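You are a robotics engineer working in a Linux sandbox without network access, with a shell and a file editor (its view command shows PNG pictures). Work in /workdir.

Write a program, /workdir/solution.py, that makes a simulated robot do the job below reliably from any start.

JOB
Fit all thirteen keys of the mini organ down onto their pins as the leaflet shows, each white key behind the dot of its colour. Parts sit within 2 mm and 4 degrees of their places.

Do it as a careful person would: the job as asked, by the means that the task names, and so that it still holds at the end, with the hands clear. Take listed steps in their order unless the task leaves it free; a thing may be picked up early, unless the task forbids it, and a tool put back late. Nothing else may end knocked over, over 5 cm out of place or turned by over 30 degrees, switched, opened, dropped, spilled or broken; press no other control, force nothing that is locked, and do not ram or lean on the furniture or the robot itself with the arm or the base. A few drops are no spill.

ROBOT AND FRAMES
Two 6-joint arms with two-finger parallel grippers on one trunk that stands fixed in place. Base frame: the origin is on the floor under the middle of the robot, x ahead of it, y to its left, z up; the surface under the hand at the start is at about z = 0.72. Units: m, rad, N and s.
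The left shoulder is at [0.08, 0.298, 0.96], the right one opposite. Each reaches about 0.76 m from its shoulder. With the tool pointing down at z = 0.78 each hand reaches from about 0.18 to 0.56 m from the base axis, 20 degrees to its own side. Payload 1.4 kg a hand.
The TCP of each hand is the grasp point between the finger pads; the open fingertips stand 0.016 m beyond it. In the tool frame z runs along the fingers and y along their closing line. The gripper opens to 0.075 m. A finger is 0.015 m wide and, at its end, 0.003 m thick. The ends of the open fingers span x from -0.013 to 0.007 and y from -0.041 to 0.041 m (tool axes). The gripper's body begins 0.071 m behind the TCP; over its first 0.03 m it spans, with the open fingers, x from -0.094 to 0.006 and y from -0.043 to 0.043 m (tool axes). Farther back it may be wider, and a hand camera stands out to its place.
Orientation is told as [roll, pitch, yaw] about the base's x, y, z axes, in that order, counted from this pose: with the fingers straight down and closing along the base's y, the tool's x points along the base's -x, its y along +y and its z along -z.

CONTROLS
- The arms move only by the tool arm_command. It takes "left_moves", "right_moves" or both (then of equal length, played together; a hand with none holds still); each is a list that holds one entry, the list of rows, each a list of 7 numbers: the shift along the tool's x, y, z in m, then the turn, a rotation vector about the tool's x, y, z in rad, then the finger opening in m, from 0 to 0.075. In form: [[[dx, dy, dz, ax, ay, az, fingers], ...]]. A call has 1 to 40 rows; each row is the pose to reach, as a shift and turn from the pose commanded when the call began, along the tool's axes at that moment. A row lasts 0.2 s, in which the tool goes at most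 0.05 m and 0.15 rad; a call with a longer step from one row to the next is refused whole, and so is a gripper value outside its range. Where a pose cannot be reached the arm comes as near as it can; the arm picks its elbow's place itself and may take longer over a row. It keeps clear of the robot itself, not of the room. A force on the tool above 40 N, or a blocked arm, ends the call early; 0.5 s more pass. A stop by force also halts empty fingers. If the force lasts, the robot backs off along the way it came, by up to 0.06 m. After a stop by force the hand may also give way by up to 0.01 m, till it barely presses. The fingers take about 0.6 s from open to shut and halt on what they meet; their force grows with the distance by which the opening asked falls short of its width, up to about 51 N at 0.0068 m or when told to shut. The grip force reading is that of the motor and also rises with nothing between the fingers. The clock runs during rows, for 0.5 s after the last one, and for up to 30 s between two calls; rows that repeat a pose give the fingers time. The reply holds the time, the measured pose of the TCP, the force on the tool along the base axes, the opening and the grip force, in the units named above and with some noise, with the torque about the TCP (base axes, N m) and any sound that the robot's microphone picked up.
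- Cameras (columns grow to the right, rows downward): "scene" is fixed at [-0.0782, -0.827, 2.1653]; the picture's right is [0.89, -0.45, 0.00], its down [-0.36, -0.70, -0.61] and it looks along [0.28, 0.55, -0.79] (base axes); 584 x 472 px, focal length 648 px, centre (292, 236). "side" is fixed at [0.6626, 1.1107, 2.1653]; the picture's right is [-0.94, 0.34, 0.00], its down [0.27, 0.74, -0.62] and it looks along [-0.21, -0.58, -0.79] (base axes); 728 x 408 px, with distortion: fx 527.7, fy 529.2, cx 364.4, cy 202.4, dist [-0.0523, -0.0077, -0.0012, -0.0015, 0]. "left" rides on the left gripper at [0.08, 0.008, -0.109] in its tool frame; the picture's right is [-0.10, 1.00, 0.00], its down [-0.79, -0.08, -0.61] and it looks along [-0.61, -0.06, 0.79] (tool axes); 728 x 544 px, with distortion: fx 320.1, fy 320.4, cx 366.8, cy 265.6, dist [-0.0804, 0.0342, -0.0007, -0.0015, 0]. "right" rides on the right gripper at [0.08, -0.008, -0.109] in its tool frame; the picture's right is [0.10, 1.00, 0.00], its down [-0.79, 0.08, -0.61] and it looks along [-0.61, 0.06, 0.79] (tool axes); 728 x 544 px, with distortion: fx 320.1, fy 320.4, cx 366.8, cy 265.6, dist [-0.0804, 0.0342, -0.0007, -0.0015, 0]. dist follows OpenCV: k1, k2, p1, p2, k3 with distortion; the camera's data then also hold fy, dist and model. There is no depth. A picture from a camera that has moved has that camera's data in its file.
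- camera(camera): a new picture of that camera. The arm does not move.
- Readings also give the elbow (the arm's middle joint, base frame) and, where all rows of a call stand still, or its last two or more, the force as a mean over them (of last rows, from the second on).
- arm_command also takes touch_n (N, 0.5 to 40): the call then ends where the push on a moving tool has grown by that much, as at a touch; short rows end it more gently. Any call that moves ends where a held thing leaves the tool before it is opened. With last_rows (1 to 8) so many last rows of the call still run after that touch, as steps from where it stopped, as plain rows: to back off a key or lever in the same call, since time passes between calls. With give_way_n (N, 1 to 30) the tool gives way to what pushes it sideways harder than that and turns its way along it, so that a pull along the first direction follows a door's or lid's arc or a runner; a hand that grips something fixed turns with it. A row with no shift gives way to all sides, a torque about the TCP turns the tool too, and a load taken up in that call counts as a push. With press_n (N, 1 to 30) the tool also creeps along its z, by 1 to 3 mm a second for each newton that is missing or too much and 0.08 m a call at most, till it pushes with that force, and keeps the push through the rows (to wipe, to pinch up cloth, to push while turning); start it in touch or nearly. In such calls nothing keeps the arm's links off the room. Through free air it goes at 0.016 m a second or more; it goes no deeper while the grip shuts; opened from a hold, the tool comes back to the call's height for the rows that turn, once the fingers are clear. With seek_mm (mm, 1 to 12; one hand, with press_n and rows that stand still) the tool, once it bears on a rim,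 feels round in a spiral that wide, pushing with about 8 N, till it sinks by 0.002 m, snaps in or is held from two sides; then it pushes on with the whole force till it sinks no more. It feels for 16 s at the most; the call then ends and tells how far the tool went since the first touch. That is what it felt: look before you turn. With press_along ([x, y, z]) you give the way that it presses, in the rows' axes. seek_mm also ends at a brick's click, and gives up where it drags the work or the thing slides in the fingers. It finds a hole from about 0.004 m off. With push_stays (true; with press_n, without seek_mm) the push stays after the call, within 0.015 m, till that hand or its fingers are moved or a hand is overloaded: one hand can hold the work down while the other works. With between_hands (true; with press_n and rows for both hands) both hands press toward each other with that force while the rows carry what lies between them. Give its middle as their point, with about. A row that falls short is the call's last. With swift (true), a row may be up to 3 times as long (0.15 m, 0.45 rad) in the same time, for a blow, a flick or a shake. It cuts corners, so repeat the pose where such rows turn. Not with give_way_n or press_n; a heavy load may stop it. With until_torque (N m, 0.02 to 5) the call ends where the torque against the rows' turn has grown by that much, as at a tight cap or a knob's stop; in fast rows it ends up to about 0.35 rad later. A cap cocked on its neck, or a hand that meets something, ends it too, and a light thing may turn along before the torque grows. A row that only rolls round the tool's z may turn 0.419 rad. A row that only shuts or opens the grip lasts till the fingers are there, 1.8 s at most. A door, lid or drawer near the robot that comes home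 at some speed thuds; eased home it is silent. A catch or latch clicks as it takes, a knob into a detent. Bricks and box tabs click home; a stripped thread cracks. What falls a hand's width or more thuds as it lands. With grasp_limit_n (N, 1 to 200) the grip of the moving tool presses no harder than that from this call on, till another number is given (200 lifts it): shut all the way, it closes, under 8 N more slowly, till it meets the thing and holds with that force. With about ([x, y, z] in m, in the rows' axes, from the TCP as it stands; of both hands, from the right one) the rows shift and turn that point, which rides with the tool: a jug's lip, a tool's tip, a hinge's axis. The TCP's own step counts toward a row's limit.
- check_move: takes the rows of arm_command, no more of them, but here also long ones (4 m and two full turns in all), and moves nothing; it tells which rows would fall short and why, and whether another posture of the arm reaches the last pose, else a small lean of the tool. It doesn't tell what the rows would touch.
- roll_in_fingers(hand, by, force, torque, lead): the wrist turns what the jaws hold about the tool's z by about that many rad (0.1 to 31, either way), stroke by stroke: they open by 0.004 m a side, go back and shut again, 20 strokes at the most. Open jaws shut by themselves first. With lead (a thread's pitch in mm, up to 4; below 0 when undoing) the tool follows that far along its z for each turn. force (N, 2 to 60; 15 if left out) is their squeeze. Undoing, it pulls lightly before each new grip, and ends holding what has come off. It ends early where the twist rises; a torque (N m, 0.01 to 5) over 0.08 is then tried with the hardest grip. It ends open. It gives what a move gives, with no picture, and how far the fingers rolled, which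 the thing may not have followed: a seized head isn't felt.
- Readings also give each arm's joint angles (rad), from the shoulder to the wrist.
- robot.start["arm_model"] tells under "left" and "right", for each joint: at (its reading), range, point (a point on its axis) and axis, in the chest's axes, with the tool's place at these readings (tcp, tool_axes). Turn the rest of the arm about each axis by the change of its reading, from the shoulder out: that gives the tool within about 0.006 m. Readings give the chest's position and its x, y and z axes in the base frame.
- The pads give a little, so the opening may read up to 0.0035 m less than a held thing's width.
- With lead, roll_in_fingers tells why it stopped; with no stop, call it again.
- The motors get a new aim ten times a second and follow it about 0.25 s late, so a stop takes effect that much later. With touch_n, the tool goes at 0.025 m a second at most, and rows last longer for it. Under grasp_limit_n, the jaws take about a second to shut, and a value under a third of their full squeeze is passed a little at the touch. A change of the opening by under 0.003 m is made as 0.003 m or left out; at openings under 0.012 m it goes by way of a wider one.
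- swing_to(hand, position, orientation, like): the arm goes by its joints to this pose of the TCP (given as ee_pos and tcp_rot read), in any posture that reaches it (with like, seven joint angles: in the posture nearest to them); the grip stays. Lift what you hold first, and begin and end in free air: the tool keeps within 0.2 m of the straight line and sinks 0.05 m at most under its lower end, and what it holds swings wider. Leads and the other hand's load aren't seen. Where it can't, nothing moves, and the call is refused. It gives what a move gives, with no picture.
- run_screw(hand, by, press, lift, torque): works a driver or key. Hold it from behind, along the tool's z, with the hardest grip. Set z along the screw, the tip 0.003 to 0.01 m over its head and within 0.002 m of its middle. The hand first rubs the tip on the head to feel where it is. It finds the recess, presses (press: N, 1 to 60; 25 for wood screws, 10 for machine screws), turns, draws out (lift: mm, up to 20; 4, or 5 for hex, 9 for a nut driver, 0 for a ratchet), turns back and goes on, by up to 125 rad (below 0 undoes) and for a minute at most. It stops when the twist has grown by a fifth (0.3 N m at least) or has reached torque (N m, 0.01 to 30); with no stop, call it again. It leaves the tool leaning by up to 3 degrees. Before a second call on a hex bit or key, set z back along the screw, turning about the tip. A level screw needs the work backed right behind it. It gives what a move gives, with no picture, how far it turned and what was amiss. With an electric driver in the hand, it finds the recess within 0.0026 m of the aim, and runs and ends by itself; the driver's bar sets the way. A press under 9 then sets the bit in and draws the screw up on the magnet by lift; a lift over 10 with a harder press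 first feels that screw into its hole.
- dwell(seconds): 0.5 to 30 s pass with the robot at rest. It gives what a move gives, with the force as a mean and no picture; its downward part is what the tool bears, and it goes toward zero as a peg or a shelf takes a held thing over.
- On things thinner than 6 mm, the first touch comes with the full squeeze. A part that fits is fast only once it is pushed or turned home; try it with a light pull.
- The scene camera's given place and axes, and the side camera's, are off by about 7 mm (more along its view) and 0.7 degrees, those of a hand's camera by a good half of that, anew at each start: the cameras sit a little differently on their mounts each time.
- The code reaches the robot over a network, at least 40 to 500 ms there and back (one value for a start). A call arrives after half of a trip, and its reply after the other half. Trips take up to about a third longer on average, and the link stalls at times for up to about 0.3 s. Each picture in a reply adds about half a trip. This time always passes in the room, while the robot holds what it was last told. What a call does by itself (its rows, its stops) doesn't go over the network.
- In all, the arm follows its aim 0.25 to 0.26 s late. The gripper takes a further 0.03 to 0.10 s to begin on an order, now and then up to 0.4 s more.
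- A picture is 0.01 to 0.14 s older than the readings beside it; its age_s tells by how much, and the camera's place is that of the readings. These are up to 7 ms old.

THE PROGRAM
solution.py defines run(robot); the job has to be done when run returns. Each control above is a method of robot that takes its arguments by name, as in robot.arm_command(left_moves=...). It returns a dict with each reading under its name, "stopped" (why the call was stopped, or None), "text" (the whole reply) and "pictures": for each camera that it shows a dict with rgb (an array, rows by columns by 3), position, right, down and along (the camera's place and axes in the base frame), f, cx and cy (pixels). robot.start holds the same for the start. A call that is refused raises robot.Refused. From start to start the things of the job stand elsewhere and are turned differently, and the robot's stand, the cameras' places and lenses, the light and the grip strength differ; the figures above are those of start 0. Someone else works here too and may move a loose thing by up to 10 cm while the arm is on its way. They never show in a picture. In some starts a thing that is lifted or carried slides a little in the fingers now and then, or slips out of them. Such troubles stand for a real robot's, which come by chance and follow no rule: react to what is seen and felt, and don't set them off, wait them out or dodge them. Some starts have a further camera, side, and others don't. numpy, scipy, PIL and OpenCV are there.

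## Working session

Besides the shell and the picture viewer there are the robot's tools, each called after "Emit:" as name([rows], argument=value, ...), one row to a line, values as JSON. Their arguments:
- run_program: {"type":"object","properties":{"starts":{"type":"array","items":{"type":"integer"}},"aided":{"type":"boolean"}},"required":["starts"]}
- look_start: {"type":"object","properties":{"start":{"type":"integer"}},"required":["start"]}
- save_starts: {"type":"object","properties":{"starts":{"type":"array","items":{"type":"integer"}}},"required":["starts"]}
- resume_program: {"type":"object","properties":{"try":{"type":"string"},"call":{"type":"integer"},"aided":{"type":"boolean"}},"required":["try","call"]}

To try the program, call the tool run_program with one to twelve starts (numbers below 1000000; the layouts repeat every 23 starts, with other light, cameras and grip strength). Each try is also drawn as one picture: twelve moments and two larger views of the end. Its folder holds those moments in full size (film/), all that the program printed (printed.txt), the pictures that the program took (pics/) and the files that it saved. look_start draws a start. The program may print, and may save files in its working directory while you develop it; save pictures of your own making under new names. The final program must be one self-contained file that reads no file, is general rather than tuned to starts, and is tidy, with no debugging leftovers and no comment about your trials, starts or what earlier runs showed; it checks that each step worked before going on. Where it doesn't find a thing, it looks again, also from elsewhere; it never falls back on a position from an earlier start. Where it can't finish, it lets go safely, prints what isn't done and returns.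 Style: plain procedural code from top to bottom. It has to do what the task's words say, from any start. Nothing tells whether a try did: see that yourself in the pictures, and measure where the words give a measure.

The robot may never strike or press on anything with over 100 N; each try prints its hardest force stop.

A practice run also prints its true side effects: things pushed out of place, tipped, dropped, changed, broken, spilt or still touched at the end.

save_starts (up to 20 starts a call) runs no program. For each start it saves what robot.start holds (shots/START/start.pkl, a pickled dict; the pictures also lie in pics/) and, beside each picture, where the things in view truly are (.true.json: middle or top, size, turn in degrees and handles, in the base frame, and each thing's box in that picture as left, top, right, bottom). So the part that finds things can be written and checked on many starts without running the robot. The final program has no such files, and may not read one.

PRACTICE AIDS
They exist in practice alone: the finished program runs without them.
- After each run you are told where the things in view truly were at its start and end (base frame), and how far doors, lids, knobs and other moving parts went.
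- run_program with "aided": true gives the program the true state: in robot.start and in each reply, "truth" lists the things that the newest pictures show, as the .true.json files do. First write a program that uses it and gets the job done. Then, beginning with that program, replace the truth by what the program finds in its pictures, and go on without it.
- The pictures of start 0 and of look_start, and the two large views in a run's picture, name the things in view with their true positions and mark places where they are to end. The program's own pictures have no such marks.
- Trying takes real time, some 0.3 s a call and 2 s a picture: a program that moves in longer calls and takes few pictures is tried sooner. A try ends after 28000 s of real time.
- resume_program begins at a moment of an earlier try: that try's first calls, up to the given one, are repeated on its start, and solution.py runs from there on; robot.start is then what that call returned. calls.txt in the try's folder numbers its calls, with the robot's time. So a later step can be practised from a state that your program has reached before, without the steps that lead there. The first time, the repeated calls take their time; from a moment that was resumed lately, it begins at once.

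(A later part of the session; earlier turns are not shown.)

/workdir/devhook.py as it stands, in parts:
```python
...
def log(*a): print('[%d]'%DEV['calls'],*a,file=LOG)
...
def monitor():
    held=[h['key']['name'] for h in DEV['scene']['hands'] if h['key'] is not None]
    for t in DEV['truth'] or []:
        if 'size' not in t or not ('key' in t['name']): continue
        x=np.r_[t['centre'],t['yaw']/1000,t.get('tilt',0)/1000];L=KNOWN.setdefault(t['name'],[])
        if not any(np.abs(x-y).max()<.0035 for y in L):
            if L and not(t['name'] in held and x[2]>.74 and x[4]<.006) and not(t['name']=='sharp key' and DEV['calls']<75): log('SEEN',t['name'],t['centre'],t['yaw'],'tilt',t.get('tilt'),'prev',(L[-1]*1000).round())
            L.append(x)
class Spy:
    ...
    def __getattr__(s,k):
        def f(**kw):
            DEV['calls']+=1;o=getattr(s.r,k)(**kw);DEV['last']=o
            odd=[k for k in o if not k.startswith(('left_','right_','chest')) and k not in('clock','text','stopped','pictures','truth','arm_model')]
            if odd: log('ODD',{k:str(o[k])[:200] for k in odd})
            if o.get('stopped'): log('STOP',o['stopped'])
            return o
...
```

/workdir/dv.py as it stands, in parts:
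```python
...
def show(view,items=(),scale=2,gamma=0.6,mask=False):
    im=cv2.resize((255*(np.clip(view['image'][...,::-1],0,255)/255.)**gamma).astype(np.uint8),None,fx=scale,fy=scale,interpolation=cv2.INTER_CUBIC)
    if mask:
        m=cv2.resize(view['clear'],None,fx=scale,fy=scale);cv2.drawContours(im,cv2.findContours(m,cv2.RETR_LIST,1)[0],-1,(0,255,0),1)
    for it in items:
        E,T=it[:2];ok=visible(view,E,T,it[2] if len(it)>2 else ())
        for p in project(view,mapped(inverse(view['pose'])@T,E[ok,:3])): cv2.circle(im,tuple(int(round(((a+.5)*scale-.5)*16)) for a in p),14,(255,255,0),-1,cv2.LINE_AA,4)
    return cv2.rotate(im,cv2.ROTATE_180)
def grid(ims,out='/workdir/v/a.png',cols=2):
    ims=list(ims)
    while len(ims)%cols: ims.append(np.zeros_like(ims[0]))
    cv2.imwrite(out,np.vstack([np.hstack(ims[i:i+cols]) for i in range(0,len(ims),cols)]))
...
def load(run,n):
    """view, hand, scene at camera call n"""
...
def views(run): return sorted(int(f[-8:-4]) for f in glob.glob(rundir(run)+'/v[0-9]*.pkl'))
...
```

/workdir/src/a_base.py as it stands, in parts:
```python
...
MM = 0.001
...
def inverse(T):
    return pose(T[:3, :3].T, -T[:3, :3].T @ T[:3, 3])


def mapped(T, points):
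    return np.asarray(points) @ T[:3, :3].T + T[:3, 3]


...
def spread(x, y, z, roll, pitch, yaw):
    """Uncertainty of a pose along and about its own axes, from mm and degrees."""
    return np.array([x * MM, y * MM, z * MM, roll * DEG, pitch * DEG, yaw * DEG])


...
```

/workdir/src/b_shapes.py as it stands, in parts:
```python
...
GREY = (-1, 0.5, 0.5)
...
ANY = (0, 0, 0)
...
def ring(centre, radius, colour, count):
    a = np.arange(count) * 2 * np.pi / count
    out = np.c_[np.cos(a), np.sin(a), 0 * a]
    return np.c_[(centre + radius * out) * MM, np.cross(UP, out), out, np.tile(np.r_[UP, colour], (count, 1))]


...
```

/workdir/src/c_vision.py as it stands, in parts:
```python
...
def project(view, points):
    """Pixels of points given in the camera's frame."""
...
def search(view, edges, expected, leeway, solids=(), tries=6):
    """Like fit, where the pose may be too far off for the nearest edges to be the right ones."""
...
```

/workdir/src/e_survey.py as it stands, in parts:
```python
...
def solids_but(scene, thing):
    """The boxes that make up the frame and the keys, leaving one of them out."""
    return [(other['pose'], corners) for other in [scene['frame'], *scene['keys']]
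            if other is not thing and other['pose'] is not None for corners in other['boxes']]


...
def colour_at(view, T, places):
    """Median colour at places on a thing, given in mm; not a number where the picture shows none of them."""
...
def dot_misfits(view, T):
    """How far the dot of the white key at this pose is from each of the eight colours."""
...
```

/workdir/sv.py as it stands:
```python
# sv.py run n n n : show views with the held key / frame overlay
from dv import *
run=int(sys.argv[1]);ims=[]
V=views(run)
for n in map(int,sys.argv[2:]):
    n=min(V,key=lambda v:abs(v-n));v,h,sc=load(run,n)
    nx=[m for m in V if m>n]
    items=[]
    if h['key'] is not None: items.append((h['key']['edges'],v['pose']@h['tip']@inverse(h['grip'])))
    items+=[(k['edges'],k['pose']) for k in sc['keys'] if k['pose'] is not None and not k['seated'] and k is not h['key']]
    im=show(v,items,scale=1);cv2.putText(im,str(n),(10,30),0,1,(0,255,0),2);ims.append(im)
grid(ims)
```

```bash
cd /workdir; cat > lg.sh <<'EOF'
#!/bin/bash
# ./lg.sh runno... : short log
for r in "$@"; do ls -d /workdir/runs/$(printf %03d $r)_*
grep -v -e '\] held' -e '\] frame' -e '  move ' -e ' cal ' -e survey -e 'key at' -e 'STATE' -e 'at grip' -e 'resight.*True' -e '\] shut' -e pressed -e '\] laid' /workdir/runs/$(printf %03d $r)_*/log.txt | cut -c1-170 | sed -e 's/-dot key//' | awk '/=====/{sub(/===== /,"");sub(/pitch /,"");printf "%s | ",$0;next}{print ""; print}' | grep -v '^$'
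done
EOF
./lg.sh 25 26 27 28
```

```text
/workdir/runs/025_start1
/workdir/runs/025_start10
/workdir/runs/025_start3
/workdir/runs/025_start6
/workdir/runs/025_start1/log.txt:[1] ODD {"right joints allow a turn about the tool's z of": '[2.443, -1.745]'}
/workdir/runs/025_start1/log.txt:[2] ODD {"left joints allow a turn about the tool's z of": '[2.094, -1.92]'}
/workdir/runs/025_start1/log.txt:[3] ODD {"left joints allow a turn about the tool's z of": '[2.094, -1.92]'}
/workdir/runs/025_start1/log.txt:[5] ODD {"left joints allow a turn about the tool's z of": '[2.094, -1.92]'}
/workdir/runs/025_start1/log.txt:[7] ODD {"left joints allow a turn about the tool's z of": '[2.618, -1.571]'}
/workdir/runs/025_start1/log.txt:[9] ODD {"left joints allow a turn about the tool's z of": '[2.618, -1.396]'}
/workdir/runs/025_start1/log.txt:[11] ODD {"left joints allow a turn about the tool's z of": '[2.618, -1.396]'}
/workdir/runs/025_start1/log.txt:[13] ODD {"left joints allow a turn about the tool's z of": '[1.745, -2.269]'}
/workdir/runs/025_start1/log.txt:[15] ODD {"left joints allow a turn about the tool's z of": '[1.571, -2.618]'}
/workdir/runs/025_start1/log.txt:[17] ODD {"left joints allow a turn about the tool's z of": '[3.316, -0.873]'}
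/workdir/runs/025_start1/log.txt:[19] ODD {"left joints allow a turn about the tool's z of": '[2.793, -1.396]'}
/workdir/runs/025_start1/log.txt:[21] ODD {"left joints allow a turn about the tool's z of": '[2.793, -1.571]'}
/workdir/runs/025_start1/log.txt:[23] ODD {"left joints allow a turn about the tool's z of": '[2.618, -1.396]'}
/workdir/runs/025_start1/log.txt:[25] ODD {"left joints allow a turn about the tool's z of": '[2.618, -1.571]'}
/workdir/runs/025_start1/log.txt:[26] ODD {"left joints allow a turn about the tool's z of": '[1.745, -2.443]'}
/workdir/runs/025_start1/log.txt:[27] ODD {"right joints allow a turn about the tool's z of": '[1.92, -2.269]'}
/workdir/runs/025_start1/log.txt:[28] ODD {"right joints allow a turn about the tool's z of": '[1.92, -2.269]'}
/workdir/runs/025_start1/log.txt:[30] ODD {"right joints allow a turn about the tool's z of": '[1.92, -2.269]'}
/workdir/runs/025_start1/log.txt:[32] ODD {"right joints allow a turn about the tool's z of": '[1.571, -2.618]'}
/workdir/runs/025_start1/log.txt:[34] ODD {"right joints allow a turn about the tool's z of": '[1.222, -0.524]'}
/workdir/runs/025_start1/log.txt:[36] ODD {"right joints allow a turn about the tool's z of": '[1.222, -0.349]'}
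/workdir/runs/025_start1/log.txt:[38] ODD {"right joints allow a turn about the tool's z of": '[2.094, -2.094]'}
/workdir/runs/025_start1/log.txt:[40] ODD {"right joints allow a turn about the tool's z of": '[2.269, -1.92]'}
/workdir/runs/025_start1/log.txt:[42] ODD {"right joints allow a turn about the tool's z of": '[0.698, -3.491]'}
/workdir/runs/025_start1/log.txt:[44] ODD {"right joints allow a turn about the tool's z of": '[1.047, -2.967]'}
/workdir/runs/025_start1/log.txt:[46] ODD {"right joints allow a turn about the tool's z of": '[1.047, -2.967]'}
/workdir/runs/025_start1/log.txt:[48] ODD {"right joints allow a turn about the tool's z of": '[1.222, -0.349]'}
/workdir/runs/025_start1/log.txt:[50] ODD {"right joints allow a turn about the tool's z of": '[1.222, -2.793]'}
/workdir/runs/025_start1/log.txt:[52] ODD {"right joints allow a turn about the tool's z of": '[1.745, -2.443]'}
/workdir/runs/025_start1/log.txt:[54] ODD {"right joints allow a turn about the tool's z of": '[1.745, -2.443]'}
/workdir/runs/025_start1/log.txt:[56] ODD {"right joints allow a turn about the tool's z of": '[2.443, -1.92]'}
/workdir/runs/025_start1/log.txt:[57] ODD {"left joints allow a turn about the tool's z of": '[2.618, -1.571]'}
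/workdir/runs/025_start1/log.txt:[59] ODD {"left joints allow a turn about the tool's z of": '[2.094, -1.92]'}
/workdir/runs/025_start1/log.txt:[61] ODD {"left joints allow a turn about the tool's z of": '[2.094, -2.094]'}
/workdir/runs/025_start1/log.txt:[63] ODD {"left joints allow a turn about the tool's z of": '[2.793, -1.396]'}
/workdir/runs/025_start1/log.txt:[64] ODD {"left joints allow a turn about the tool's z of": '[2.793, -1.396]'}
/workdir/runs/025_start1/log.txt:[66] ODD {"left joints allow a turn about the tool's z of": '[2.793, -1.396]'}
/workdir/runs/025_start1/log.txt:[67] ODD {"left joints allow a turn about the tool's z of": '[1.745, -2.443]'}
/workdir/runs/025_start1/log.txt:[68] ODD {"right joints allow a turn about the tool's z of": '[1.396, -2.793]'}
/workdir/runs/025_start1/log.txt:[69] red left 0.00 x -11   | 
/workdir/runs/025_start1/log.txt:[70] ODD {"right joints allow a turn about the tool's z of": '[1.396, -2.793]'}
/workdir/runs/025_start1/log.txt:[71] ODD {"right joints allow a turn about the tool's z of": '[2.443, -1.92]'}
/workdir/runs/025_start1/log.txt:[72] ODD {"left joints allow a turn about the tool's z of": '[2.269, -2.094]'}
/workdir/runs/025_start1/log.txt:[73] ODD {"left joints allow a turn about the tool's z of": '[2.269, -2.094]'}
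/workdir/runs/025_start1/log.txt:[75] ODD {"left joints allow a turn about the tool's z of": '[2.269, -2.094]'}
/workdir/runs/025_start1/log.txt:[77] ODD {"left joints allow a turn about the tool's z of": '[2.269, -2.094]'}
/workdir/runs/025_start1/log.txt:[78] ODD {"left joints allow a turn about the tool's z of": '[2.269, -2.094]'}
/workdir/runs/025_start1/log.txt:[79] ODD {"left joints allow a turn about the tool's z of": '[2.269, -2.094]'}
/workdir/runs/025_start1/log.txt:[80] ODD {"left joints allow a turn about the tool's z of": '[2.269, -2.094]'}
/workdir/runs/025_start1/log.txt:[81] ODD {"left joints allow a turn about the tool's z of": '[2.443, -1.571]'}
/workdir/runs/025_start1/log.txt:[82] ODD {"left joints allow a turn about the tool's z of": '[2.443, -1.571]'}
/workdir/runs/025_start1/log.txt:[84] ODD {"left joints allow a turn about the tool's z of": '[2.443, -1.571]'}
/workdir/runs/025_start1/log.txt:[86] ODD {"left joints allow a turn about the tool's z of": '[2.443, -1.571]'}
/workdir/runs/025_start1/log.txt:[88] ODD {"left joints allow a turn about the tool's z of": '[2.443, -1.571]'}
/workdir/runs/025_start1/log.txt:[90] ODD {"left joints allow a turn about the tool's z of": '[2.443, -1.571]'}
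/workdir/runs/025_start1/log.txt:[92] ODD {"left joints allow a turn about the tool's z of": '[2.443, -1.571]'}
/workdir/runs/025_start1/log.txt:[93] ODD {"left joints allow a turn about the tool's z of": '[2.443, -1.571]'}
/workdir/runs/025_start1/log.txt:[94] ODD {"left joints allow a turn about the tool's z of": '[2.443, -1.571]'}
/workdir/runs/025_start1/log.txt:[95] ODD {"left joints allow a turn about the tool's z of": '[2.443, -1.571]'}
/workdir/runs/025_start1/log.txt:[96] ODD {"left joints allow a turn about the tool's z of": '[2.618, -1.571]'}
/workdir/runs/025_start1/log.txt:[97] SEEN red [0.456, 0.132, 0.746] -90.0 tilt 0 prev [456. 132. 754. -90.   1.]
/workdir/runs/025_start1/log.txt:[98] ODD {"left joints allow a turn about the tool's z of": '[2.443, -1.571]'}
/workdir/runs/025_start1/log.txt:[98] orange right -0.40 x -45   | 
/workdir/runs/025_start1/log.txt:[99] ODD {"left joints allow a turn about the tool's z of": '[2.443, -1.571]'}
/workdir/runs/025_start1/log.txt:[100] ODD {"left joints allow a turn about the tool's z of": '[1.92, -2.443]'}
/workdir/runs/025_start1/log.txt:[101] ODD {"right joints allow a turn about the tool's z of": '[1.571, -2.618]'}
/workdir/runs/025_start1/log.txt:[102] ODD {"right joints allow a turn about the tool's z of": '[1.571, -2.618]'}
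/workdir/runs/025_start1/log.txt:[104] ODD {"right joints allow a turn about the tool's z of": '[1.571, -2.618]'}
/workdir/runs/025_start1/log.txt:[106] ODD {"right joints allow a turn about the tool's z of": '[1.571, -2.618]'}
/workdir/runs/025_start1/log.txt:[107] ODD {"right joints allow a turn about the tool's z of": '[1.571, -2.618]'}
/workdir/runs/025_start1/log.txt:[108] ODD {"right joints allow a turn about the tool's z of": '[1.571, -2.618]'}
/workdir/runs/025_start1/log.txt:[109] ODD {"right joints allow a turn about the tool's z of": '[1.571, -2.618]'}
/workdir/runs/025_start1/log.txt:[110] ODD {"right joints allow a turn about the tool's z of": '[1.047, -0.873]'}
/workdir/runs/025_start1/log.txt:[111] ODD {"right joints allow a turn about the tool's z of": '[1.047, -2.967]'}
/workdir/runs/025_start1/log.txt:[113] ODD {"right joints allow a turn about the tool's z of": '[1.047, -2.967]'}
/workdir/runs/025_start1/log.txt:[115] ODD {"right joints allow a turn about the tool's z of": '[1.047, -2.967]'}
/workdir/runs/025_start1/log.txt:[117] ODD {"right joints allow a turn about the tool's z of": '[1.047, -2.967]'}
/workdir/runs/025_start1/log.txt:[119] ODD {"right joints allow a turn about the tool's z of": '[1.047, -2.967]'}
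/workdir/runs/025_start1/log.txt:[121] ODD {"right joints allow a turn about the tool's z of": '[1.047, -2.967]'}
/workdir/runs/025_start1/log.txt:[123] ODD {"right joints allow a turn about the tool's z of": '[1.047, -2.967]'}
/workdir/runs/025_start1/log.txt:[125] ODD {"right joints allow a turn about the tool's z of": '[1.047, -2.967]'}
/workdir/runs/025_start1/log.txt:[127] ODD {"right joints allow a turn about the tool's z of": '[1.047, -2.967]'}
/workdir/runs/025_start1/log.txt:[128] ODD {"right joints allow a turn about the tool's z of": '[1.047, -2.967]'}
/workdir/runs/025_start1/log.txt:[129] ODD {"right joints allow a turn about the tool's z of": '[1.047, -2.967]'}
/workdir/runs/025_start1/log.txt:[130] ODD {"right joints allow a turn about the tool's z of": '[1.047, -2.967]'}
/workdir/runs/025_start1/log.txt:[131] ODD {"right joints allow a turn about the tool's z of": '[1.047, -2.967]'}
/workdir/runs/025_start1/log.txt:[132] ODD {"right joints allow a turn about the tool's z of": '[1.047, -2.967]'}
/workdir/runs/025_start1/log.txt:[133] SEEN orange [0.456, 0.109, 0.746] -90.0 tilt 0 prev [456. 109. 753. -90.   1.]
/workdir/runs/025_start1/log.txt:[134] ODD {"right joints allow a turn about the tool's z of": '[1.047, -2.967]'}
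/workdir/runs/025_start1/log.txt:[134] yellow left 0.00 x -11   | 
/workdir/runs/025_start1/log.txt:[135] ODD {"right joints allow a turn about the tool's z of": '[1.047, -0.349]'}
/workdir/runs/025_start1/log.txt:[136] ODD {"right joints allow a turn about the tool's z of": '[2.443, -1.92]'}
/workdir/runs/025_start1/log.txt:[137] ODD {"left joints allow a turn about the tool's z of": '[2.094, -2.094]'}
/workdir/runs/025_start1/log.txt:[138] ODD {"left joints allow a turn about the tool's z of": '[2.094, -2.094]'}
/workdir/runs/025_start1/log.txt:[140] ODD {"left joints allow a turn about the tool's z of": '[2.094, -1.92]'}
/workdir/runs/025_start1/log.txt:[142] ODD {"left joints allow a turn about the tool's z of": '[2.094, -1.92]'}
/workdir/runs/025_start1/log.txt:[143] ODD {"left joints allow a turn about the tool's z of": '[2.094, -1.92]'}
/workdir/runs/025_start1/log.txt:[144] ODD {"left joints allow a turn about the tool's z of": '[2.094, -1.92]'}
/workdir/runs/025_start1/log.txt:[145] ODD {"left joints allow a turn about the tool's z of": '[2.094, -2.094]'}
/workdir/runs/025_start1/log.txt:[146] ODD {"left joints allow a turn about the tool's z of": '[2.618, -1.571]'}
/workdir/runs/025_start1/log.txt:[147] ODD {"left joints allow a turn about the tool's z of": '[2.618, -1.571]'}
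/workdir/runs/025_start1/log.txt:[149] ODD {"left joints allow a turn about the tool's z of": '[2.618, -1.571]'}
/workdir/runs/025_start1/log.txt:[151] ODD {"left joints allow a turn about the tool's z of": '[2.618, -1.571]'}
/workdir/runs/025_start1/log.txt:[153] ODD {"left joints allow a turn about the tool's z of": '[2.618, -1.571]'}
/workdir/runs/025_start1/log.txt:[155] ODD {"left joints allow a turn about the tool's z of": '[2.618, -1.571]'}
/workdir/runs/025_start1/log.txt:[157] ODD {"left joints allow a turn about the tool's z of": '[2.618, -1.571]'}
/workdir/runs/025_start1/log.txt:[158] ODD {"left joints allow a turn about the tool's z of": '[2.618, -1.571]'}
/workdir/runs/025_start1/log.txt:[159] ODD {"left joints allow a turn about the tool's z of": '[2.618, -1.571]'}
/workdir/runs/025_start1/log.txt:[160] ODD {"left joints allow a turn about the tool's z of": '[2.618, -1.571]'}
/workdir/runs/025_start1/log.txt:[161] ODD {"left joints allow a turn about the tool's z of": '[2.618, -1.571]'}
/workdir/runs/025_start1/log.txt:[162] SEEN yellow [0.455, 0.085, 0.746] -90.0 tilt 0 prev [455.  85. 752. -90.   1.]
/workdir/runs/025_start1/log.txt:[163] ODD {"left joints allow a turn about the tool's z of": '[2.618, -1.571]'}
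/workdir/runs/025_start1/log.txt:[163] green right 0.00 x -11  ('->', array([ 0.34, -0.22]), -12) | 
/workdir/runs/025_start1/log.txt:[164] ODD {"left joints allow a turn about the tool's z of": '[2.618, -1.571]'}
/workdir/runs/025_start1/log.txt:[165] ODD {"left joints allow a turn about the tool's z of": '[1.745, -2.443]'}
/workdir/runs/025_start1/log.txt:[166] ODD {"right joints allow a turn about the tool's z of": '[1.571, -2.793]'}
/workdir/runs/025_start1/log.txt:[167] ODD {"right joints allow a turn about the tool's z of": '[1.571, -2.793]'}
/workdir/runs/025_start1/log.txt:[169] ODD {"right joints allow a turn about the tool's z of": '[1.571, -2.793]'}
/workdir/runs/025_start1/log.txt:[171] ODD {"right joints allow a turn about the tool's z of": '[1.571, -2.793]'}
/workdir/runs/025_start1/log.txt:[172] ODD {"right joints allow a turn about the tool's z of": '[1.571, -2.793]'}
/workdir/runs/025_start1/log.txt:[173] ODD {"right joints allow a turn about the tool's z of": '[1.571, -2.793]'}
/workdir/runs/025_start1/log.txt:[174] ODD {"right joints allow a turn about the tool's z of": '[1.571, -2.793]'}
/workdir/runs/025_start1/log.txt:[175] ODD {"right joints allow a turn about the tool's z of": '[1.571, -2.618]'}
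/workdir/runs/025_start1/log.txt:[176] ODD {"right joints allow a turn about the tool's z of": '[1.571, -2.793]'}
/workdir/runs/025_start1/log.txt:[178] ODD {"right joints allow a turn about the tool's z of": '[1.571, -2.618]'}
/workdir/runs/025_start1/log.txt:[179] ODD {"right joints allow a turn about the tool's z of": '[1.571, -2.618]'}
/workdir/runs/025_start1/log.txt:[180] ODD {"right joints allow a turn about the tool's z of": '[1.571, -2.618]'}
/workdir/runs/025_start1/log.txt:[181] ODD {"right joints allow a turn about the tool's z of": '[1.571, -2.618]'}
/workdir/runs/025_start1/log.txt:[181] green right -0.35 x -11   | 
/workdir/runs/025_start1/log.txt:[182] ODD {"right joints allow a turn about the tool's z of": '[1.571, -2.618]'}
/workdir/runs/025_start1/log.txt:[183] ODD {"right joints allow a turn about the tool's z of": '[1.396, -2.793]'}
/workdir/runs/025_start1/log.txt:[184] ODD {"right joints allow a turn about the tool's z of": '[1.396, -2.793]'}
< truncated lines 138-1620 >
...a turn about the tool's z of": '[1.222, -2.967]'}
/workdir/runs/025_start6/log.txt:[550] ODD {"right joints allow a turn about the tool's z of": '[1.222, -2.967]'}
/workdir/runs/025_start6/log.txt:[551] ODD {"right joints allow a turn about the tool's z of": '[1.222, -2.967]'}
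/workdir/runs/025_start6/log.txt:[552] ODD {"right joints allow a turn about the tool's z of": '[1.571, -2.618]'}
/workdir/runs/025_start6/log.txt:[553] ODD {"right joints allow a turn about the tool's z of": '[1.571, -2.618]'}
/workdir/runs/025_start6/log.txt:[555] ODD {"right joints allow a turn about the tool's z of": '[1.571, -2.443]'}
/workdir/runs/025_start6/log.txt:[557] ODD {"right joints allow a turn about the tool's z of": '[1.571, -2.443]'}
/workdir/runs/025_start6/log.txt:[559] ODD {"right joints allow a turn about the tool's z of": '[1.571, -2.443]'}
/workdir/runs/025_start6/log.txt:[561] ODD {"right joints allow a turn about the tool's z of": '[1.571, -2.443]'}
/workdir/runs/025_start6/log.txt:[563] ODD {"right joints allow a turn about the tool's z of": '[1.571, -2.443]'}
/workdir/runs/025_start6/log.txt:[564] ODD {"right joints allow a turn about the tool's z of": '[1.571, -2.443]'}
/workdir/runs/025_start6/log.txt:[565] ODD {"right joints allow a turn about the tool's z of": '[1.571, -2.443]'}
/workdir/runs/025_start6/log.txt:[566] ODD {"right joints allow a turn about the tool's z of": '[1.571, -2.443]'}
/workdir/runs/025_start6/log.txt:[567] ODD {"right joints allow a turn about the tool's z of": '[1.571, -2.443]'}
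/workdir/runs/025_start6/log.txt:[568] SEEN sharp key [0.631, -0.005, 0.752] -90.0 tilt 0 prev [631.  -6. 759. -90.   1.]
/workdir/runs/025_start6/log.txt:[569] ODD {"right joints allow a turn about the tool's z of": '[1.571, -2.443]'}
/workdir/runs/025_start6/log.txt:[569] sharp key right -0.65 x -4   | 
/workdir/runs/025_start6/log.txt:[570] ODD {"right joints allow a turn about the tool's z of": '[1.571, -2.443]'}
/workdir/runs/025_start6/log.txt:[572] ODD {"right joints allow a turn about the tool's z of": '[1.571, -2.443]'}
/workdir/runs/025_start6/log.txt:[574] ODD {"right joints allow a turn about the tool's z of": '[1.571, -2.443]'}
/workdir/runs/025_start6/log.txt:[575] ODD {"right joints allow a turn about the tool's z of": '[1.571, -2.443]'}
/workdir/runs/025_start6/log.txt:[576] ODD {"right joints allow a turn about the tool's z of": '[1.571, -2.443]'}
/workdir/runs/025_start6/log.txt:[577] ODD {"right joints allow a turn about the tool's z of": '[1.571, -2.443]'}
/workdir/runs/025_start6/log.txt:[578] ODD {"right joints allow a turn about the tool's z of": '[1.571, -2.443]'}
/workdir/runs/025_start6/log.txt:[579] ODD {"right joints allow a turn about the tool's z of": '[1.571, -2.443]'}
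/workdir/runs/025_start6/log.txt:[580] ODD {"right joints allow a turn about the tool's z of": '[1.571, -2.443]'}
/workdir/runs/025_start6/log.txt:[581] ODD {"right joints allow a turn about the tool's z of": '[1.571, -2.443]'}
/workdir/runs/025_start6/log.txt:[582] ODD {"right joints allow a turn about the tool's z of": '[1.571, -2.443]'}
/workdir/runs/025_start6/log.txt:[584] ODD {"right joints allow a turn about the tool's z of": '[1.571, -2.443]'}
/workdir/runs/025_start6/log.txt:[586] ODD {"right joints allow a turn about the tool's z of": '[1.571, -2.443]'}
/workdir/runs/025_start6/log.txt:[588] ODD {"right joints allow a turn about the tool's z of": '[1.571, -2.443]'}
/workdir/runs/025_start6/log.txt:[590] ODD {"right joints allow a turn about the tool's z of": '[1.571, -2.443]'}
/workdir/runs/025_start6/log.txt:[592] ODD {"right joints allow a turn about the tool's z of": '[1.571, -2.443]'}
/workdir/runs/025_start6/log.txt:[594] ODD {"right joints allow a turn about the tool's z of": '[1.571, -2.443]'}
/workdir/runs/025_start6/log.txt:[595] ODD {"right joints allow a turn about the tool's z of": '[1.571, -2.443]'}
/workdir/runs/025_start6/log.txt:[596] ODD {"right joints allow a turn about the tool's z of": '[1.571, -2.443]'}
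/workdir/runs/025_start6/log.txt:[597] ODD {"right joints allow a turn about the tool's z of": '[1.571, -2.443]'}
/workdir/runs/025_start6/log.txt:[598] ODD {"right joints allow a turn about the tool's z of": '[1.571, -2.443]'}
/workdir/runs/025_start6/log.txt:[599] SEEN sharp key [0.631, -0.047, 0.752] -90.0 tilt 0 prev [631. -47. 758. -91.   2.]
/workdir/runs/025_start6/log.txt:[600] ODD {"right joints allow a turn about the tool's z of": '[1.571, -2.443]'}
/workdir/runs/025_start6/log.txt:[600] sharp key right -0.60 x -4   | 
/workdir/runs/025_start6/log.txt:[601] ODD {"right joints allow a turn about the tool's z of": '[1.396, -2.793]'}
/workdir/runs/025_start6/log.txt:[603] ODD {"right joints allow a turn about the tool's z of": '[1.396, -2.793]'}
/workdir/runs/025_start6/log.txt:[605] ODD {"right joints allow a turn about the tool's z of": '[1.396, -2.793]'}
/workdir/runs/025_start6/log.txt:[606] ODD {"right joints allow a turn about the tool's z of": '[1.396, -2.793]'}
/workdir/runs/025_start6/log.txt:[607] ODD {"right joints allow a turn about the tool's z of": '[1.396, -2.793]'}
/workdir/runs/025_start6/log.txt:[608] ODD {"right joints allow a turn about the tool's z of": '[1.396, -2.793]'}
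/workdir/runs/025_start6/log.txt:[609] ODD {"right joints allow a turn about the tool's z of": '[1.396, -2.793]'}
/workdir/runs/025_start6/log.txt:[610] ODD {"right joints allow a turn about the tool's z of": '[1.745, -2.443]'}
/workdir/runs/025_start6/log.txt:[611] ODD {"right joints allow a turn about the tool's z of": '[1.745, -2.443]'}
/workdir/runs/025_start6/log.txt:[613] ODD {"right joints allow a turn about the tool's z of": '[1.745, -2.443]'}
/workdir/runs/025_start6/log.txt:[615] ODD {"right joints allow a turn about the tool's z of": '[1.745, -2.443]'}
/workdir/runs/025_start6/log.txt:[617] ODD {"right joints allow a turn about the tool's z of": '[1.745, -2.443]'}
/workdir/runs/025_start6/log.txt:[619] ODD {"right joints allow a turn about the tool's z of": '[1.745, -2.443]'}
/workdir/runs/025_start6/log.txt:[621] ODD {"right joints allow a turn about the tool's z of": '[1.745, -2.443]'}
/workdir/runs/025_start6/log.txt:[623] ODD {"right joints allow a turn about the tool's z of": '[1.745, -2.443]'}
/workdir/runs/025_start6/log.txt:[625] ODD {"right joints allow a turn about the tool's z of": '[1.745, -2.443]'}
/workdir/runs/025_start6/log.txt:[627] ODD {"right joints allow a turn about the tool's z of": '[1.745, -2.443]'}
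/workdir/runs/025_start6/log.txt:[629] ODD {"right joints allow a turn about the tool's z of": '[1.745, -2.443]'}
/workdir/runs/025_start6/log.txt:[630] ODD {"right joints allow a turn about the tool's z of": '[1.745, -2.443]'}
/workdir/runs/025_start6/log.txt:[631] ODD {"right joints allow a turn about the tool's z of": '[1.745, -2.443]'}
/workdir/runs/025_start6/log.txt:[632] ODD {"right joints allow a turn about the tool's z of": '[1.745, -2.443]'}
/workdir/runs/025_start6/log.txt:[633] ODD {"right joints allow a turn about the tool's z of": '[1.745, -2.443]'}
/workdir/runs/025_start6/log.txt:[634] ODD {"right joints allow a turn about the tool's z of": '[1.745, -2.443]'}
/workdir/runs/025_start6/log.txt:[635] SEEN sharp key [0.631, -0.073, 0.752] -90.0 tilt 0 prev [630. -74. 761. -90.   1.]
/workdir/runs/025_start6/log.txt:[636] ODD {"right joints allow a turn about the tool's z of": '[1.745, -2.443]'}
/workdir/runs/025_start6/log.txt:[636] sharp key right -0.55 x -4   | 
/workdir/runs/025_start6/log.txt:[637] ODD {"right joints allow a turn about the tool's z of": '[1.745, -2.443]'}
/workdir/runs/025_start6/log.txt:[639] ODD {"right joints allow a turn about the tool's z of": '[1.745, -2.443]'}
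/workdir/runs/025_start6/log.txt:[641] ODD {"right joints allow a turn about the tool's z of": '[1.745, -2.443]'}
/workdir/runs/025_start6/log.txt:[642] ODD {"right joints allow a turn about the tool's z of": '[1.745, -2.443]'}
/workdir/runs/025_start6/log.txt:[643] ODD {"right joints allow a turn about the tool's z of": '[1.745, -2.443]'}
/workdir/runs/025_start6/log.txt:[644] ODD {"right joints allow a turn about the tool's z of": '[1.745, -2.443]'}
/workdir/runs/025_start6/log.txt:[645] ODD {"right joints allow a turn about the tool's z of": '[1.745, -2.443]'}
/workdir/runs/025_start6/log.txt:[646] ODD {"right joints allow a turn about the tool's z of": '[1.745, -2.443]'}
/workdir/runs/025_start6/log.txt:[648] ODD {"right joints allow a turn about the tool's z of": '[1.745, -2.443]'}
/workdir/runs/025_start6/log.txt:[650] ODD {"right joints allow a turn about the tool's z of": '[1.745, -2.443]'}
/workdir/runs/025_start6/log.txt:[652] ODD {"right joints allow a turn about the tool's z of": '[1.745, -2.443]'}
/workdir/runs/025_start6/log.txt:[654] ODD {"right joints allow a turn about the tool's z of": '[1.745, -2.443]'}
/workdir/runs/025_start6/log.txt:[656] ODD {"right joints allow a turn about the tool's z of": '[1.745, -2.443]'}
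/workdir/runs/025_start6/log.txt:[658] ODD {"right joints allow a turn about the tool's z of": '[1.745, -2.443]'}
/workdir/runs/025_start6/log.txt:[660] ODD {"right joints allow a turn about the tool's z of": '[1.745, -2.443]'}
/workdir/runs/025_start6/log.txt:[662] ODD {"right joints allow a turn about the tool's z of": '[1.745, -2.443]'}
/workdir/runs/025_start6/log.txt:[664] ODD {"right joints allow a turn about the tool's z of": '[1.745, -2.443]'}
/workdir/runs/025_start6/log.txt:[666] ODD {"right joints allow a turn about the tool's z of": '[1.745, -2.443]'}
/workdir/runs/025_start6/log.txt:[668] ODD {"right joints allow a turn about the tool's z of": '[1.745, -2.443]'}
/workdir/runs/025_start6/log.txt:[670] ODD {"right joints allow a turn about the tool's z of": '[1.745, -2.443]'}
/workdir/runs/025_start6/log.txt:[672] ODD {"right joints allow a turn about the tool's z of": '[1.745, -2.443]'}
/workdir/runs/025_start6/log.txt:[674] ODD {"right joints allow a turn about the tool's z of": '[1.745, -2.443]'}
/workdir/runs/025_start6/log.txt:[676] ODD {"right joints allow a turn about the tool's z of": '[1.745, -2.443]'}
/workdir/runs/025_start6/log.txt:[678] ODD {"right joints allow a turn about the tool's z of": '[1.745, -2.443]'}
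/workdir/runs/025_start6/log.txt:[680] ODD {"right joints allow a turn about the tool's z of": '[1.745, -2.443]'}
/workdir/runs/025_start6/log.txt:[682] ODD {"right joints allow a turn about the tool's z of": '[1.745, -2.443]'}
/workdir/runs/025_start6/log.txt:[684] ODD {"right joints allow a turn about the tool's z of": '[1.745, -2.443]'}
/workdir/runs/025_start6/log.txt:[686] ODD {"right joints allow a turn about the tool's z of": '[1.745, -2.443]'}
/workdir/runs/025_start6/log.txt:[687] TROUBLE the sharp key does not go onto its pins
/workdir/runs/025_start6/log.txt:[689] ODD {"right joints allow a turn about the tool's z of": '[1.745, -2.443]'}
/workdir/runs/025_start6/log.txt:[691] ODD {"right joints allow a turn about the tool's z of": '[1.571, -2.443]'}
/workdir/runs/025_start6/log.txt:[692] ODD {"right joints allow a turn about the tool's z of": '[1.571, -2.618]'}
/workdir/runs/025_start6/log.txt:[694] ODD {"right joints allow a turn about the tool's z of": '[1.571, -2.443]'}
/workdir/runs/025_start6/log.txt:[695] ODD {"right joints allow a turn about the tool's z of": '[1.571, -2.443]'}
/workdir/runs/025_start6/log.txt:[696] ODD {"right joints allow a turn about the tool's z of": '[1.571, -2.443]'}
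/workdir/runs/025_start6/log.txt:[697] ODD {"right joints allow a turn about the tool's z of": '[1.571, -2.443]'}
/workdir/runs/025_start6/log.txt:[697] sharp key right -0.50 x -28   | 
/workdir/runs/025_start6/log.txt:[698] ODD {"right joints allow a turn about the tool's z of": '[1.571, -2.443]'}
/workdir/runs/025_start6/log.txt:[699] ODD {"right joints allow a turn about the tool's z of": '[1.571, -2.618]'}
/workdir/runs/025_start6/log.txt:[700] SEEN sharp key [0.512, -0.201, 0.736] -103.0 tilt 0 prev [ 513. -200.  776. -103.    3.]
/workdir/runs/025_start6/log.txt:[701] ODD {"right joints allow a turn about the tool's z of": '[1.571, -2.618]'}
/workdir/runs/025_start6/log.txt:[703] ODD {"right joints allow a turn about the tool's z of": '[1.571, -2.618]'}
/workdir/runs/025_start6/log.txt:[704] ODD {"right joints allow a turn about the tool's z of": '[1.571, -2.618]'}
/workdir/runs/025_start6/log.txt:[705] ODD {"right joints allow a turn about the tool's z of": '[1.571, -2.618]'}
/workdir/runs/025_start6/log.txt:[706] ODD {"right joints allow a turn about the tool's z of": '[1.571, -2.618]'}
/workdir/runs/025_start6/log.txt:[707] ODD {"right joints allow a turn about the tool's z of": '[1.571, -2.618]'}
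/workdir/runs/025_start6/log.txt:[708] ODD {"right joints allow a turn about the tool's z of": '[1.745, -2.443]'}
/workdir/runs/025_start6/log.txt:[709] ODD {"right joints allow a turn about the tool's z of": '[1.745, -2.443]'}
/workdir/runs/025_start6/log.txt:[711] ODD {"right joints allow a turn about the tool's z of": '[1.745, -2.443]'}
/workdir/runs/025_start6/log.txt:[713] ODD {"right joints allow a turn about the tool's z of": '[1.745, -2.443]'}
/workdir/runs/025_start6/log.txt:[715] ODD {"right joints allow a turn about the tool's z of": '[1.745, -2.443]'}
/workdir/runs/025_start6/log.txt:[717] ODD {"right joints allow a turn about the tool's z of": '[1.745, -2.443]'}
/workdir/runs/025_start6/log.txt:[719] ODD {"right joints allow a turn about the tool's z of": '[1.745, -2.443]'}
/workdir/runs/025_start6/log.txt:[721] ODD {"right joints allow a turn about the tool's z of": '[1.745, -2.443]'}
/workdir/runs/025_start6/log.txt:[723] ODD {"right joints allow a turn about the tool's z of": '[1.745, -2.443]'}
/workdir/runs/025_start6/log.txt:[724] ODD {"right joints allow a turn about the tool's z of": '[1.745, -2.443]'}
/workdir/runs/025_start6/log.txt:[725] ODD {"right joints allow a turn about the tool's z of": '[1.745, -2.443]'}
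/workdir/runs/025_start6/log.txt:[726] ODD {"right joints allow a turn about the tool's z of": '[1.745, -2.443]'}
/workdir/runs/025_start6/log.txt:[727] ODD {"right joints allow a turn about the tool's z of": '[1.745, -2.443]'}
/workdir/runs/025_start6/log.txt:[728] SEEN sharp key [0.631, -0.1, 0.752] -90.0 tilt 0 prev [ 631. -100.  759.  -91.    0.]
/workdir/runs/025_start6/log.txt:[729] ODD {"right joints allow a turn about the tool's z of": '[1.745, -2.443]'}
/workdir/runs/025_start6/log.txt:[730] ODD {"left joints allow a turn about the tool's z of": '[1.745, -2.443]'}
/workdir/runs/025_start6/log.txt:[731] ODD {"right joints allow a turn about the tool's z of": '[1.745, -2.443]'}
/workdir/runs/025_start6/log.txt:[732] ODD {"right joints allow a turn about the tool's z of": '[2.618, -1.745]'}
/workdir/runs/025_start6/log.txt:[732] END 13 seated 1174sls: cannot access '/workdir/runs/026_*': No such file or directory
grep: /workdir/runs/026_*/log.txt: No such file or directory
ls: cannot access '/workdir/runs/027_*': No such file or directory
grep: /workdir/runs/027_*/log.txt: No such file or directory
ls: cannot access '/workdir/runs/028_*': No such file or directory
grep: /workdir/runs/028_*/log.txt: No such file or directory
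```

```bash
cd /workdir && sed -i "s/not k.startswith(('left_','right_','chest'))/not k.startswith(('left_','right_','chest')) and 'allow a turn' not in k/" devhook.py && sed -i "s/and not(t\['name'\]=='sharp key' and DEV\['calls'\]<75)/and not(t['name']=='sharp key' and DEV['calls']<75) and not(x[4]<.002 and x[2]>.744 and abs(x[3]+.09)<.002)/" devhook.py && sed -i '/allow a turn/d' runs/025_*/log.txt && cat > lg.sh <<'EOF'
#!/bin/bash
# ./lg.sh runno [start] : troubles only, capped
for d in /workdir/runs/$(printf %03d $1)_start${2:-*}; do echo "## $(basename $d)"
grep -e TROUBLE -e ODD -e STOP -e SEEN -e END -e Error -e 'resight.*False' -e NOTE $d/log.txt | grep -v -E 'SEEN.*0\.7(46|52)\] -(89|90|91)\.0 tilt 0' | sed -e 's/-dot key//' -e 's/  */ /g' | cut -c1-130 | head -${3:-14}
done
EOF
sed -i "s|def rundir(run): return .*|def rundir(run): return glob.glob(f'/workdir/runs/{run:03d}_*')[0] if isinstance(run,int) else '/workdir/runs/%03d_start%s'%(int(run.split('/')[0]),run.split('/')[1])|" dv.py
sed -i "s|run=int(sys.argv\[1\])|run=sys.argv[1]|" sv.py
./lg.sh 25 '*' 22
```

```text
## 025_start1
[185] SEEN green [0.323, -0.216, 0.73] -102.0 tilt 0 prev [ 323. -217. 770. -103. 1.]
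[208] SEEN green [0.456, 0.062, 0.747] -90.0 tilt 0 prev [455. 62. 756. -90. 1.]
[360] resight sharp key False 0.65 45 [ 0.33 0.34 -0.61 0.01 0.17 0.17]
[360] TROUBLE the sharp key is not where it was
[414] SEEN sharp key [0.292, 0.139, 0.736] -55.0 tilt 0 prev [291. 140. 775. -54. 0.]
[456] SEEN sharp key [0.272, -0.092, 0.736] -139.0 tilt 0 prev [ 271. -92. 773. -138. 2.]
[498] resight sharp key False 0.59 44 [ 0.58 -1.62 -1.33 -0.06 0.2 0.63]
[498] TROUBLE the sharp key is not where it was
[506] resight sharp key False 0.58 41 [ 0.4 -0.72 -1.89 -0.06 0.12 0.3 ]
[506] TROUBLE the sharp key is not where it was
[514] resight sharp key False 0.61 43 [-0.3 -0.71 -0.91 -0.04 0.14 0.63]
[514] TROUBLE the sharp key is not where it was
[522] resight sharp key False 0.57 42 [ 0.05 -0.65 -2.31 -0.02 0.18 0.31]
[522] TROUBLE the sharp key is not where it was
[530] resight sharp key False 0.59 42 [-0.25 -0.4 -1.59 -0.05 0.2 0.17]
[530] TROUBLE the sharp key is not where it was
[538] resight sharp key False 0.59 42 [ 0.11 -0.41 -2.38 -0.05 0.22 0.18]
[538] TROUBLE the sharp key is not where it was
[544] END 12 seated 794s
## 025_start10
[132] SEEN orange [0.532, -0.111, 0.73] -115.0 tilt 0 prev [ 531. -111. 772. -115. 0.]
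[134] SEEN orange [0.567, -0.103, 0.73] -113.0 tilt 0 prev [ 532. -111. 730. -115. 0.]
[134] resight orange False 0.28 32 [-0.85 -1.83 -0.02 0. 0. 3.71]
[134] TROUBLE the orange is not where it was
[341] SEEN pink [0.497, -0.183, 0.73] 5.0 tilt 0 prev [ 493. -183. 771. 4. 1.]
[544] END 13 seated 694s
## 025_start3
[83] SEEN red [0.443, 0.274, 0.73] -5.0 tilt 0 prev [441. 274. 770. -5. 0.]
[248] resight purple False 1.00 108 [-0.25 -0.18 -0.07 -0. 0.01 0.07]
[248] TROUBLE the purple is not where it was
[274] SEEN purple [0.508, 0.23, 0.73] -17.0 tilt 0 prev [508. 231. 774. -18. 1.]
[340] TROUBLE the fingers do not get down beside the black
[526] END 13 seated 642s
## 025_start6
[177] STOP stopped in row 4 (left hand): the held thing left the tool; the commanded pose is now the measured one
[177] TROUBLE the left arm was stopped: stopped in row 4 (left hand): the held thing left the tool; the commanded pose is now the 
[178] SEEN yellow [0.626, 0.108, 0.73] -80.0 tilt 0 prev [628. 103. 730. -83. 0.]
[235] TROUBLE the yellow does not go onto its pins
[249] SEEN yellow [0.503, 0.164, 0.73] -103.0 tilt 0 prev [ 499. 167. 768. -102. 1.]
[390] SEEN purple [0.449, -0.257, 0.73] -151.0 tilt 0 prev [ 443. -252. 763. -150. 1.]
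[483] SEEN black [0.46, 0.077, 0.73] -79.0 tilt 0 prev [461. 77. 770. -79. 1.]
[687] TROUBLE the sharp key does not go onto its pins
[700] SEEN sharp key [0.512, -0.201, 0.736] -103.0 tilt 0 prev [ 513. -200. 776. -103. 3.]
[732] END 13 seated 1174s
```

```bash
cd /workdir && cat > t26.py <<'EOF'
from dv import *
ims=[]
for run,n in (('25/1',498),('25/1',360),('25/3',248),('25/3',334)):
    n=min(views(run),key=lambda v:abs(v-n))
    v,h,sc=load(run,n);tip=v['pose']@h['tip']
    k=min([k for k in sc['keys'] if k['pose'] is not None and not k['seated']],key=lambda k:np.linalg.norm(k['pose'][:2,3]-tip[:2,3]))
    r=search(v,k['edges'],k['pose'],spread(5,5,2,.4,.4,4),solids_but(sc,k));T=r['pose']
    if k['sharp']:
        top = np.log([colour_at(v, T, [(x + d, 0, 32.2) for d in (-4, 0, 4)]) for x in (-28, -12, 4, 20, 35)])
        top = top - np.log(colour_at(v, T, ring([0, 0, 0], 62, ANY, 40)[:, :3] / MM));print(n,top@GREY,top.mean(1))
    else: print(n,dot_misfits(v,T))
    c=np.array([728,544])-project(v,mapped(inverse(v['pose'])@T,[0,0,.02]))
    ims.append(cv2.getRectSubPix(show(v,[],scale=1,gamma=1),(360,400),tuple(c)))
grid(ims,cols=4)
EOF
python3 t26.py; awk -F'[][]' '$2>=332 && $2<=340' runs/025_start3/log.txt | sed 's/  */ /g' | cut -c1-120 | head -12
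for r in "192 235" "646 687"; do set -- $r; awk -F'[][]' -v a=$1 -v b=$2 '$2>=a && $2<=b' runs/025_start6/log.txt | grep 'key at' | sed -e 's/ *key at//' -e 's/gap [0-9.]*//' -e 's/  */ /g' | cut -c1-130 | head -13; done
```

```text
498 [0.43 0.5  0.47 0.45 0.45] [0.37 0.88 1.12 1.2  1.22]
360 [-0.03 -0.    0.05 -0.   -0.03] [-0.58 -0.43 -0.11  0.02  0.12]
248 [0.49 0.66 0.81 0.52 0.47 0.31 0.6  0.16]
334 [0.71 0.91 1.09 0.61 0.78 0.74 1.03 0.03]
[332] resight black-dot key True 1.00 108 [ 1.98 -0.67 1.09 0.03 0.31 -0.21]
[333] move [1.71 0.12 3.06] inno [-1.86 -8.21 4.25 -1.72 2.61 1.69] slack [-1. 1. 1. -1. -1. 1.] 
[334] resight black-dot key True 1.00 108 [-0.19 0.01 -0.61 0. 0.05 -0.06]
[335] move [ 0.67 -0.54 -0.88] inno [-0.47 -1.91 7.31 -5.7 3.5 3.53] slack [ 1. 1. 1. -1. -1. 0.98] 
[336] move [0.95 0.86 2.11] inno [ -0.93 1.67 -11.77 6.92 0.05 -3.32] slack [ 1. 1. 1. -1. -1. -1.] 
[337] move [ 0.29 -0.12 -0.86] inno [-3.09 -0.93 5.36 -5.79 -0.26 -1.06] slack [ 1. -1. 1. -1. -1. 1.] 
[338] move [0.32 0.42 1.17] inno [ -1.27 6.56 -16.09 11.7 -1.15 -0.49] slack [ 1. 0.76 -1. 1. -0.47 1. ] 
[339] move [-0.47 -0.88 -3.03] inno [ 0.86 2.74 6.59 -6.26 2.49 0.02] slack [ 1. -1. 1. -1. 1. 1.] 
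[340] move [0.43 1.53 3.91] inno [-2.07 -5.37 -4.71 3.8 -4.27 -1.95] slack [-0.73 -1. -1. 1. -1. 0.96] 
[340] at grip [0.12 1.69 3.9 0.4 0.1 0.09]
[340] TROUBLE the fingers do not get down beside the black-dot key
[195] [-2.28 -1.79 39.42 0.2 0.72 -0.46] asked 40.0 F [0.4, 0.1, 0.1] ERR [-1.5 0.5 0.9 -0.5]
[197] [ 0.01 2.21 27.4 -0.03 0.04 0.01] asked 26.0 F [-3.0, 1.5, -0.1] ERR [-2.2 0.5 0.9 0. ]
[199] [ 0.24 1.52 24.23 0.08 -0.14 0.01] asked 26.0 F [2.8, -1.7, 0.6] ERR [-2. -0.2 0.7 0. ]
[201] [-0.01 1.15 24.74 0.15 -0.07 -0.04] asked 26.0 F [-0.7, 0.4, -1.4] ERR [-2.2 0.4 1.2 -0. ]
[203] [ 1.18 0.16 20.1 -0.03 -0.33 0.03] asked 18.3 F [0.8, 0.2, -0.1] ERR [-2. 0.4 0.6 0. ]
[205] [ 0.51 -1.99 17.34 -0.23 -0.32 -0.33] asked 13.6 F [3.6, -2.3, -0.2] ERR [-1.7 0.3 0.8 -0.3]
[207] [ 1.79 -2.18 17.02 -0.34 -0.47 -0.13] asked 10.9 F [-3.4, 2.4, 1.2] ERR [-2.4 0.1 0.5 -0.1]
[209] [ 3.86 -1.47 16.47 -0.33 -1. -0.05] asked 10.6 F [3.7, -2.6, 0.2] ERR [-1.3 -0.2 1. -0. ]
[211] [ 3.75 -1.67 16.22 -0.5 -1.15 -0.14] asked 10.1 F [0.8, -0.6, 0.3] ERR [-1.4 -0.4 0.7 -0.1]
[213] [-0.6 -0.58 23.97 0.1 0. -0.54] asked 26.0 F [1.1, -0.1, -0.5] ERR [-1.8 -0.3 0.5 -0.5]
[215] [ 0.21 -0.83 20.76 0.13 -0.19 -0.15] asked 17.5 F [-3.2, 3.3, -0.3] ERR [-2. 0.4 1.3 -0.2]
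[217] [ 1.34 -0.17 17.43 -0.38 -0.24 0.09] asked 14.3 F [0.5, -0.3, -1.0] ERR [-1.9 0.1 0.9 0.1]
[219] [ 2.57 -1.31 16.86 -0.26 -0.68 0.01] asked 10.9 F [-0.8, 0.4, 1.1] ERR [-1.6 -0.1 1.4 0. ]
[647] [-33.08 1.49 35.64 0.01 1.42 -0.52] asked 40.0 F [3.8, 1.8, 0.2] ERR [-1.6 -0.1 0.7 0.5]
[649] [ 0.46 0.05 23.44 -0.2 0.35 -0.01] asked 26.0 F [2.8, 1.2, -0.5] ERR [-1. 0.4 0.5 -0. ]
[651] [ 0.94 0.12 18.02 0.13 0.05 0.06] asked 16.9 F [-1.4, -0.1, -0.2] ERR [-0.6 0.5 1.1 0.1]
[653] [ 1.52 0.9 16.87 -0.01 -0.42 -0.22] asked 11.5 F [0.3, 0.2, 2.4] ERR [-1. 0.3 1. -0.2]
[655] [ 1.93 1.06 16.93 0.02 -0.35 0.03] asked 10.4 F [-0.5, -0.2, 1.4] ERR [-1.6 -0.5 1. 0. ]
[657] [ 2.73 0.8 16.84 0.2 -0.45 -0.32] asked 10.5 F [-1.9, -1.2, 2.3] ERR [-0.8 0.2 0.9 0.7]
[659] [ 3.11 0.98 16.54 0.21 -0.67 -0.04] asked 10.4 F [-0.5, -0.3, 1.9] ERR [-1.4 0.4 0.6 -0. ]
[661] [-0.3 0.23 22.58 0.01 0.33 0.09] asked 26.0 F [0.1, -0.4, 0.0] ERR [-0.8 -0.4 0.7 0.1]
[663] [ 0.47 0.43 17.84 -0.17 -0.14 -0.37] asked 16.1 F [-4.7, -2.0, 1.1] ERR [-1. -0.2 0.9 0.6]
[665] [ 1.87 0.82 16.54 0.19 -0.43 -0.19] asked 11.3 F [-1.9, -0.5, 1.8] ERR [-1.6 0.2 0.6 0.8]
[667] [ 2.67 0.82 16.32 0.22 -0.61 -0.16] asked 10.1 F [0.3, -0.2, 1.6] ERR [-0.8 0.2 1.4 0.8]
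[669] [ 1.48 0.85 16.53 0.21 -0.22 -0.13] asked 9.9 F [-1.1, -0.2, 1.3] ERR [-1. 0.2 0.6 0.9]
[671] [ 1.81 0.97 16.4 -0.1 -0.26 0.07] asked 10.0 F [-4.2, -2.7, 1.9] ERR [-1.7 0.4 0.5 0.1]
```

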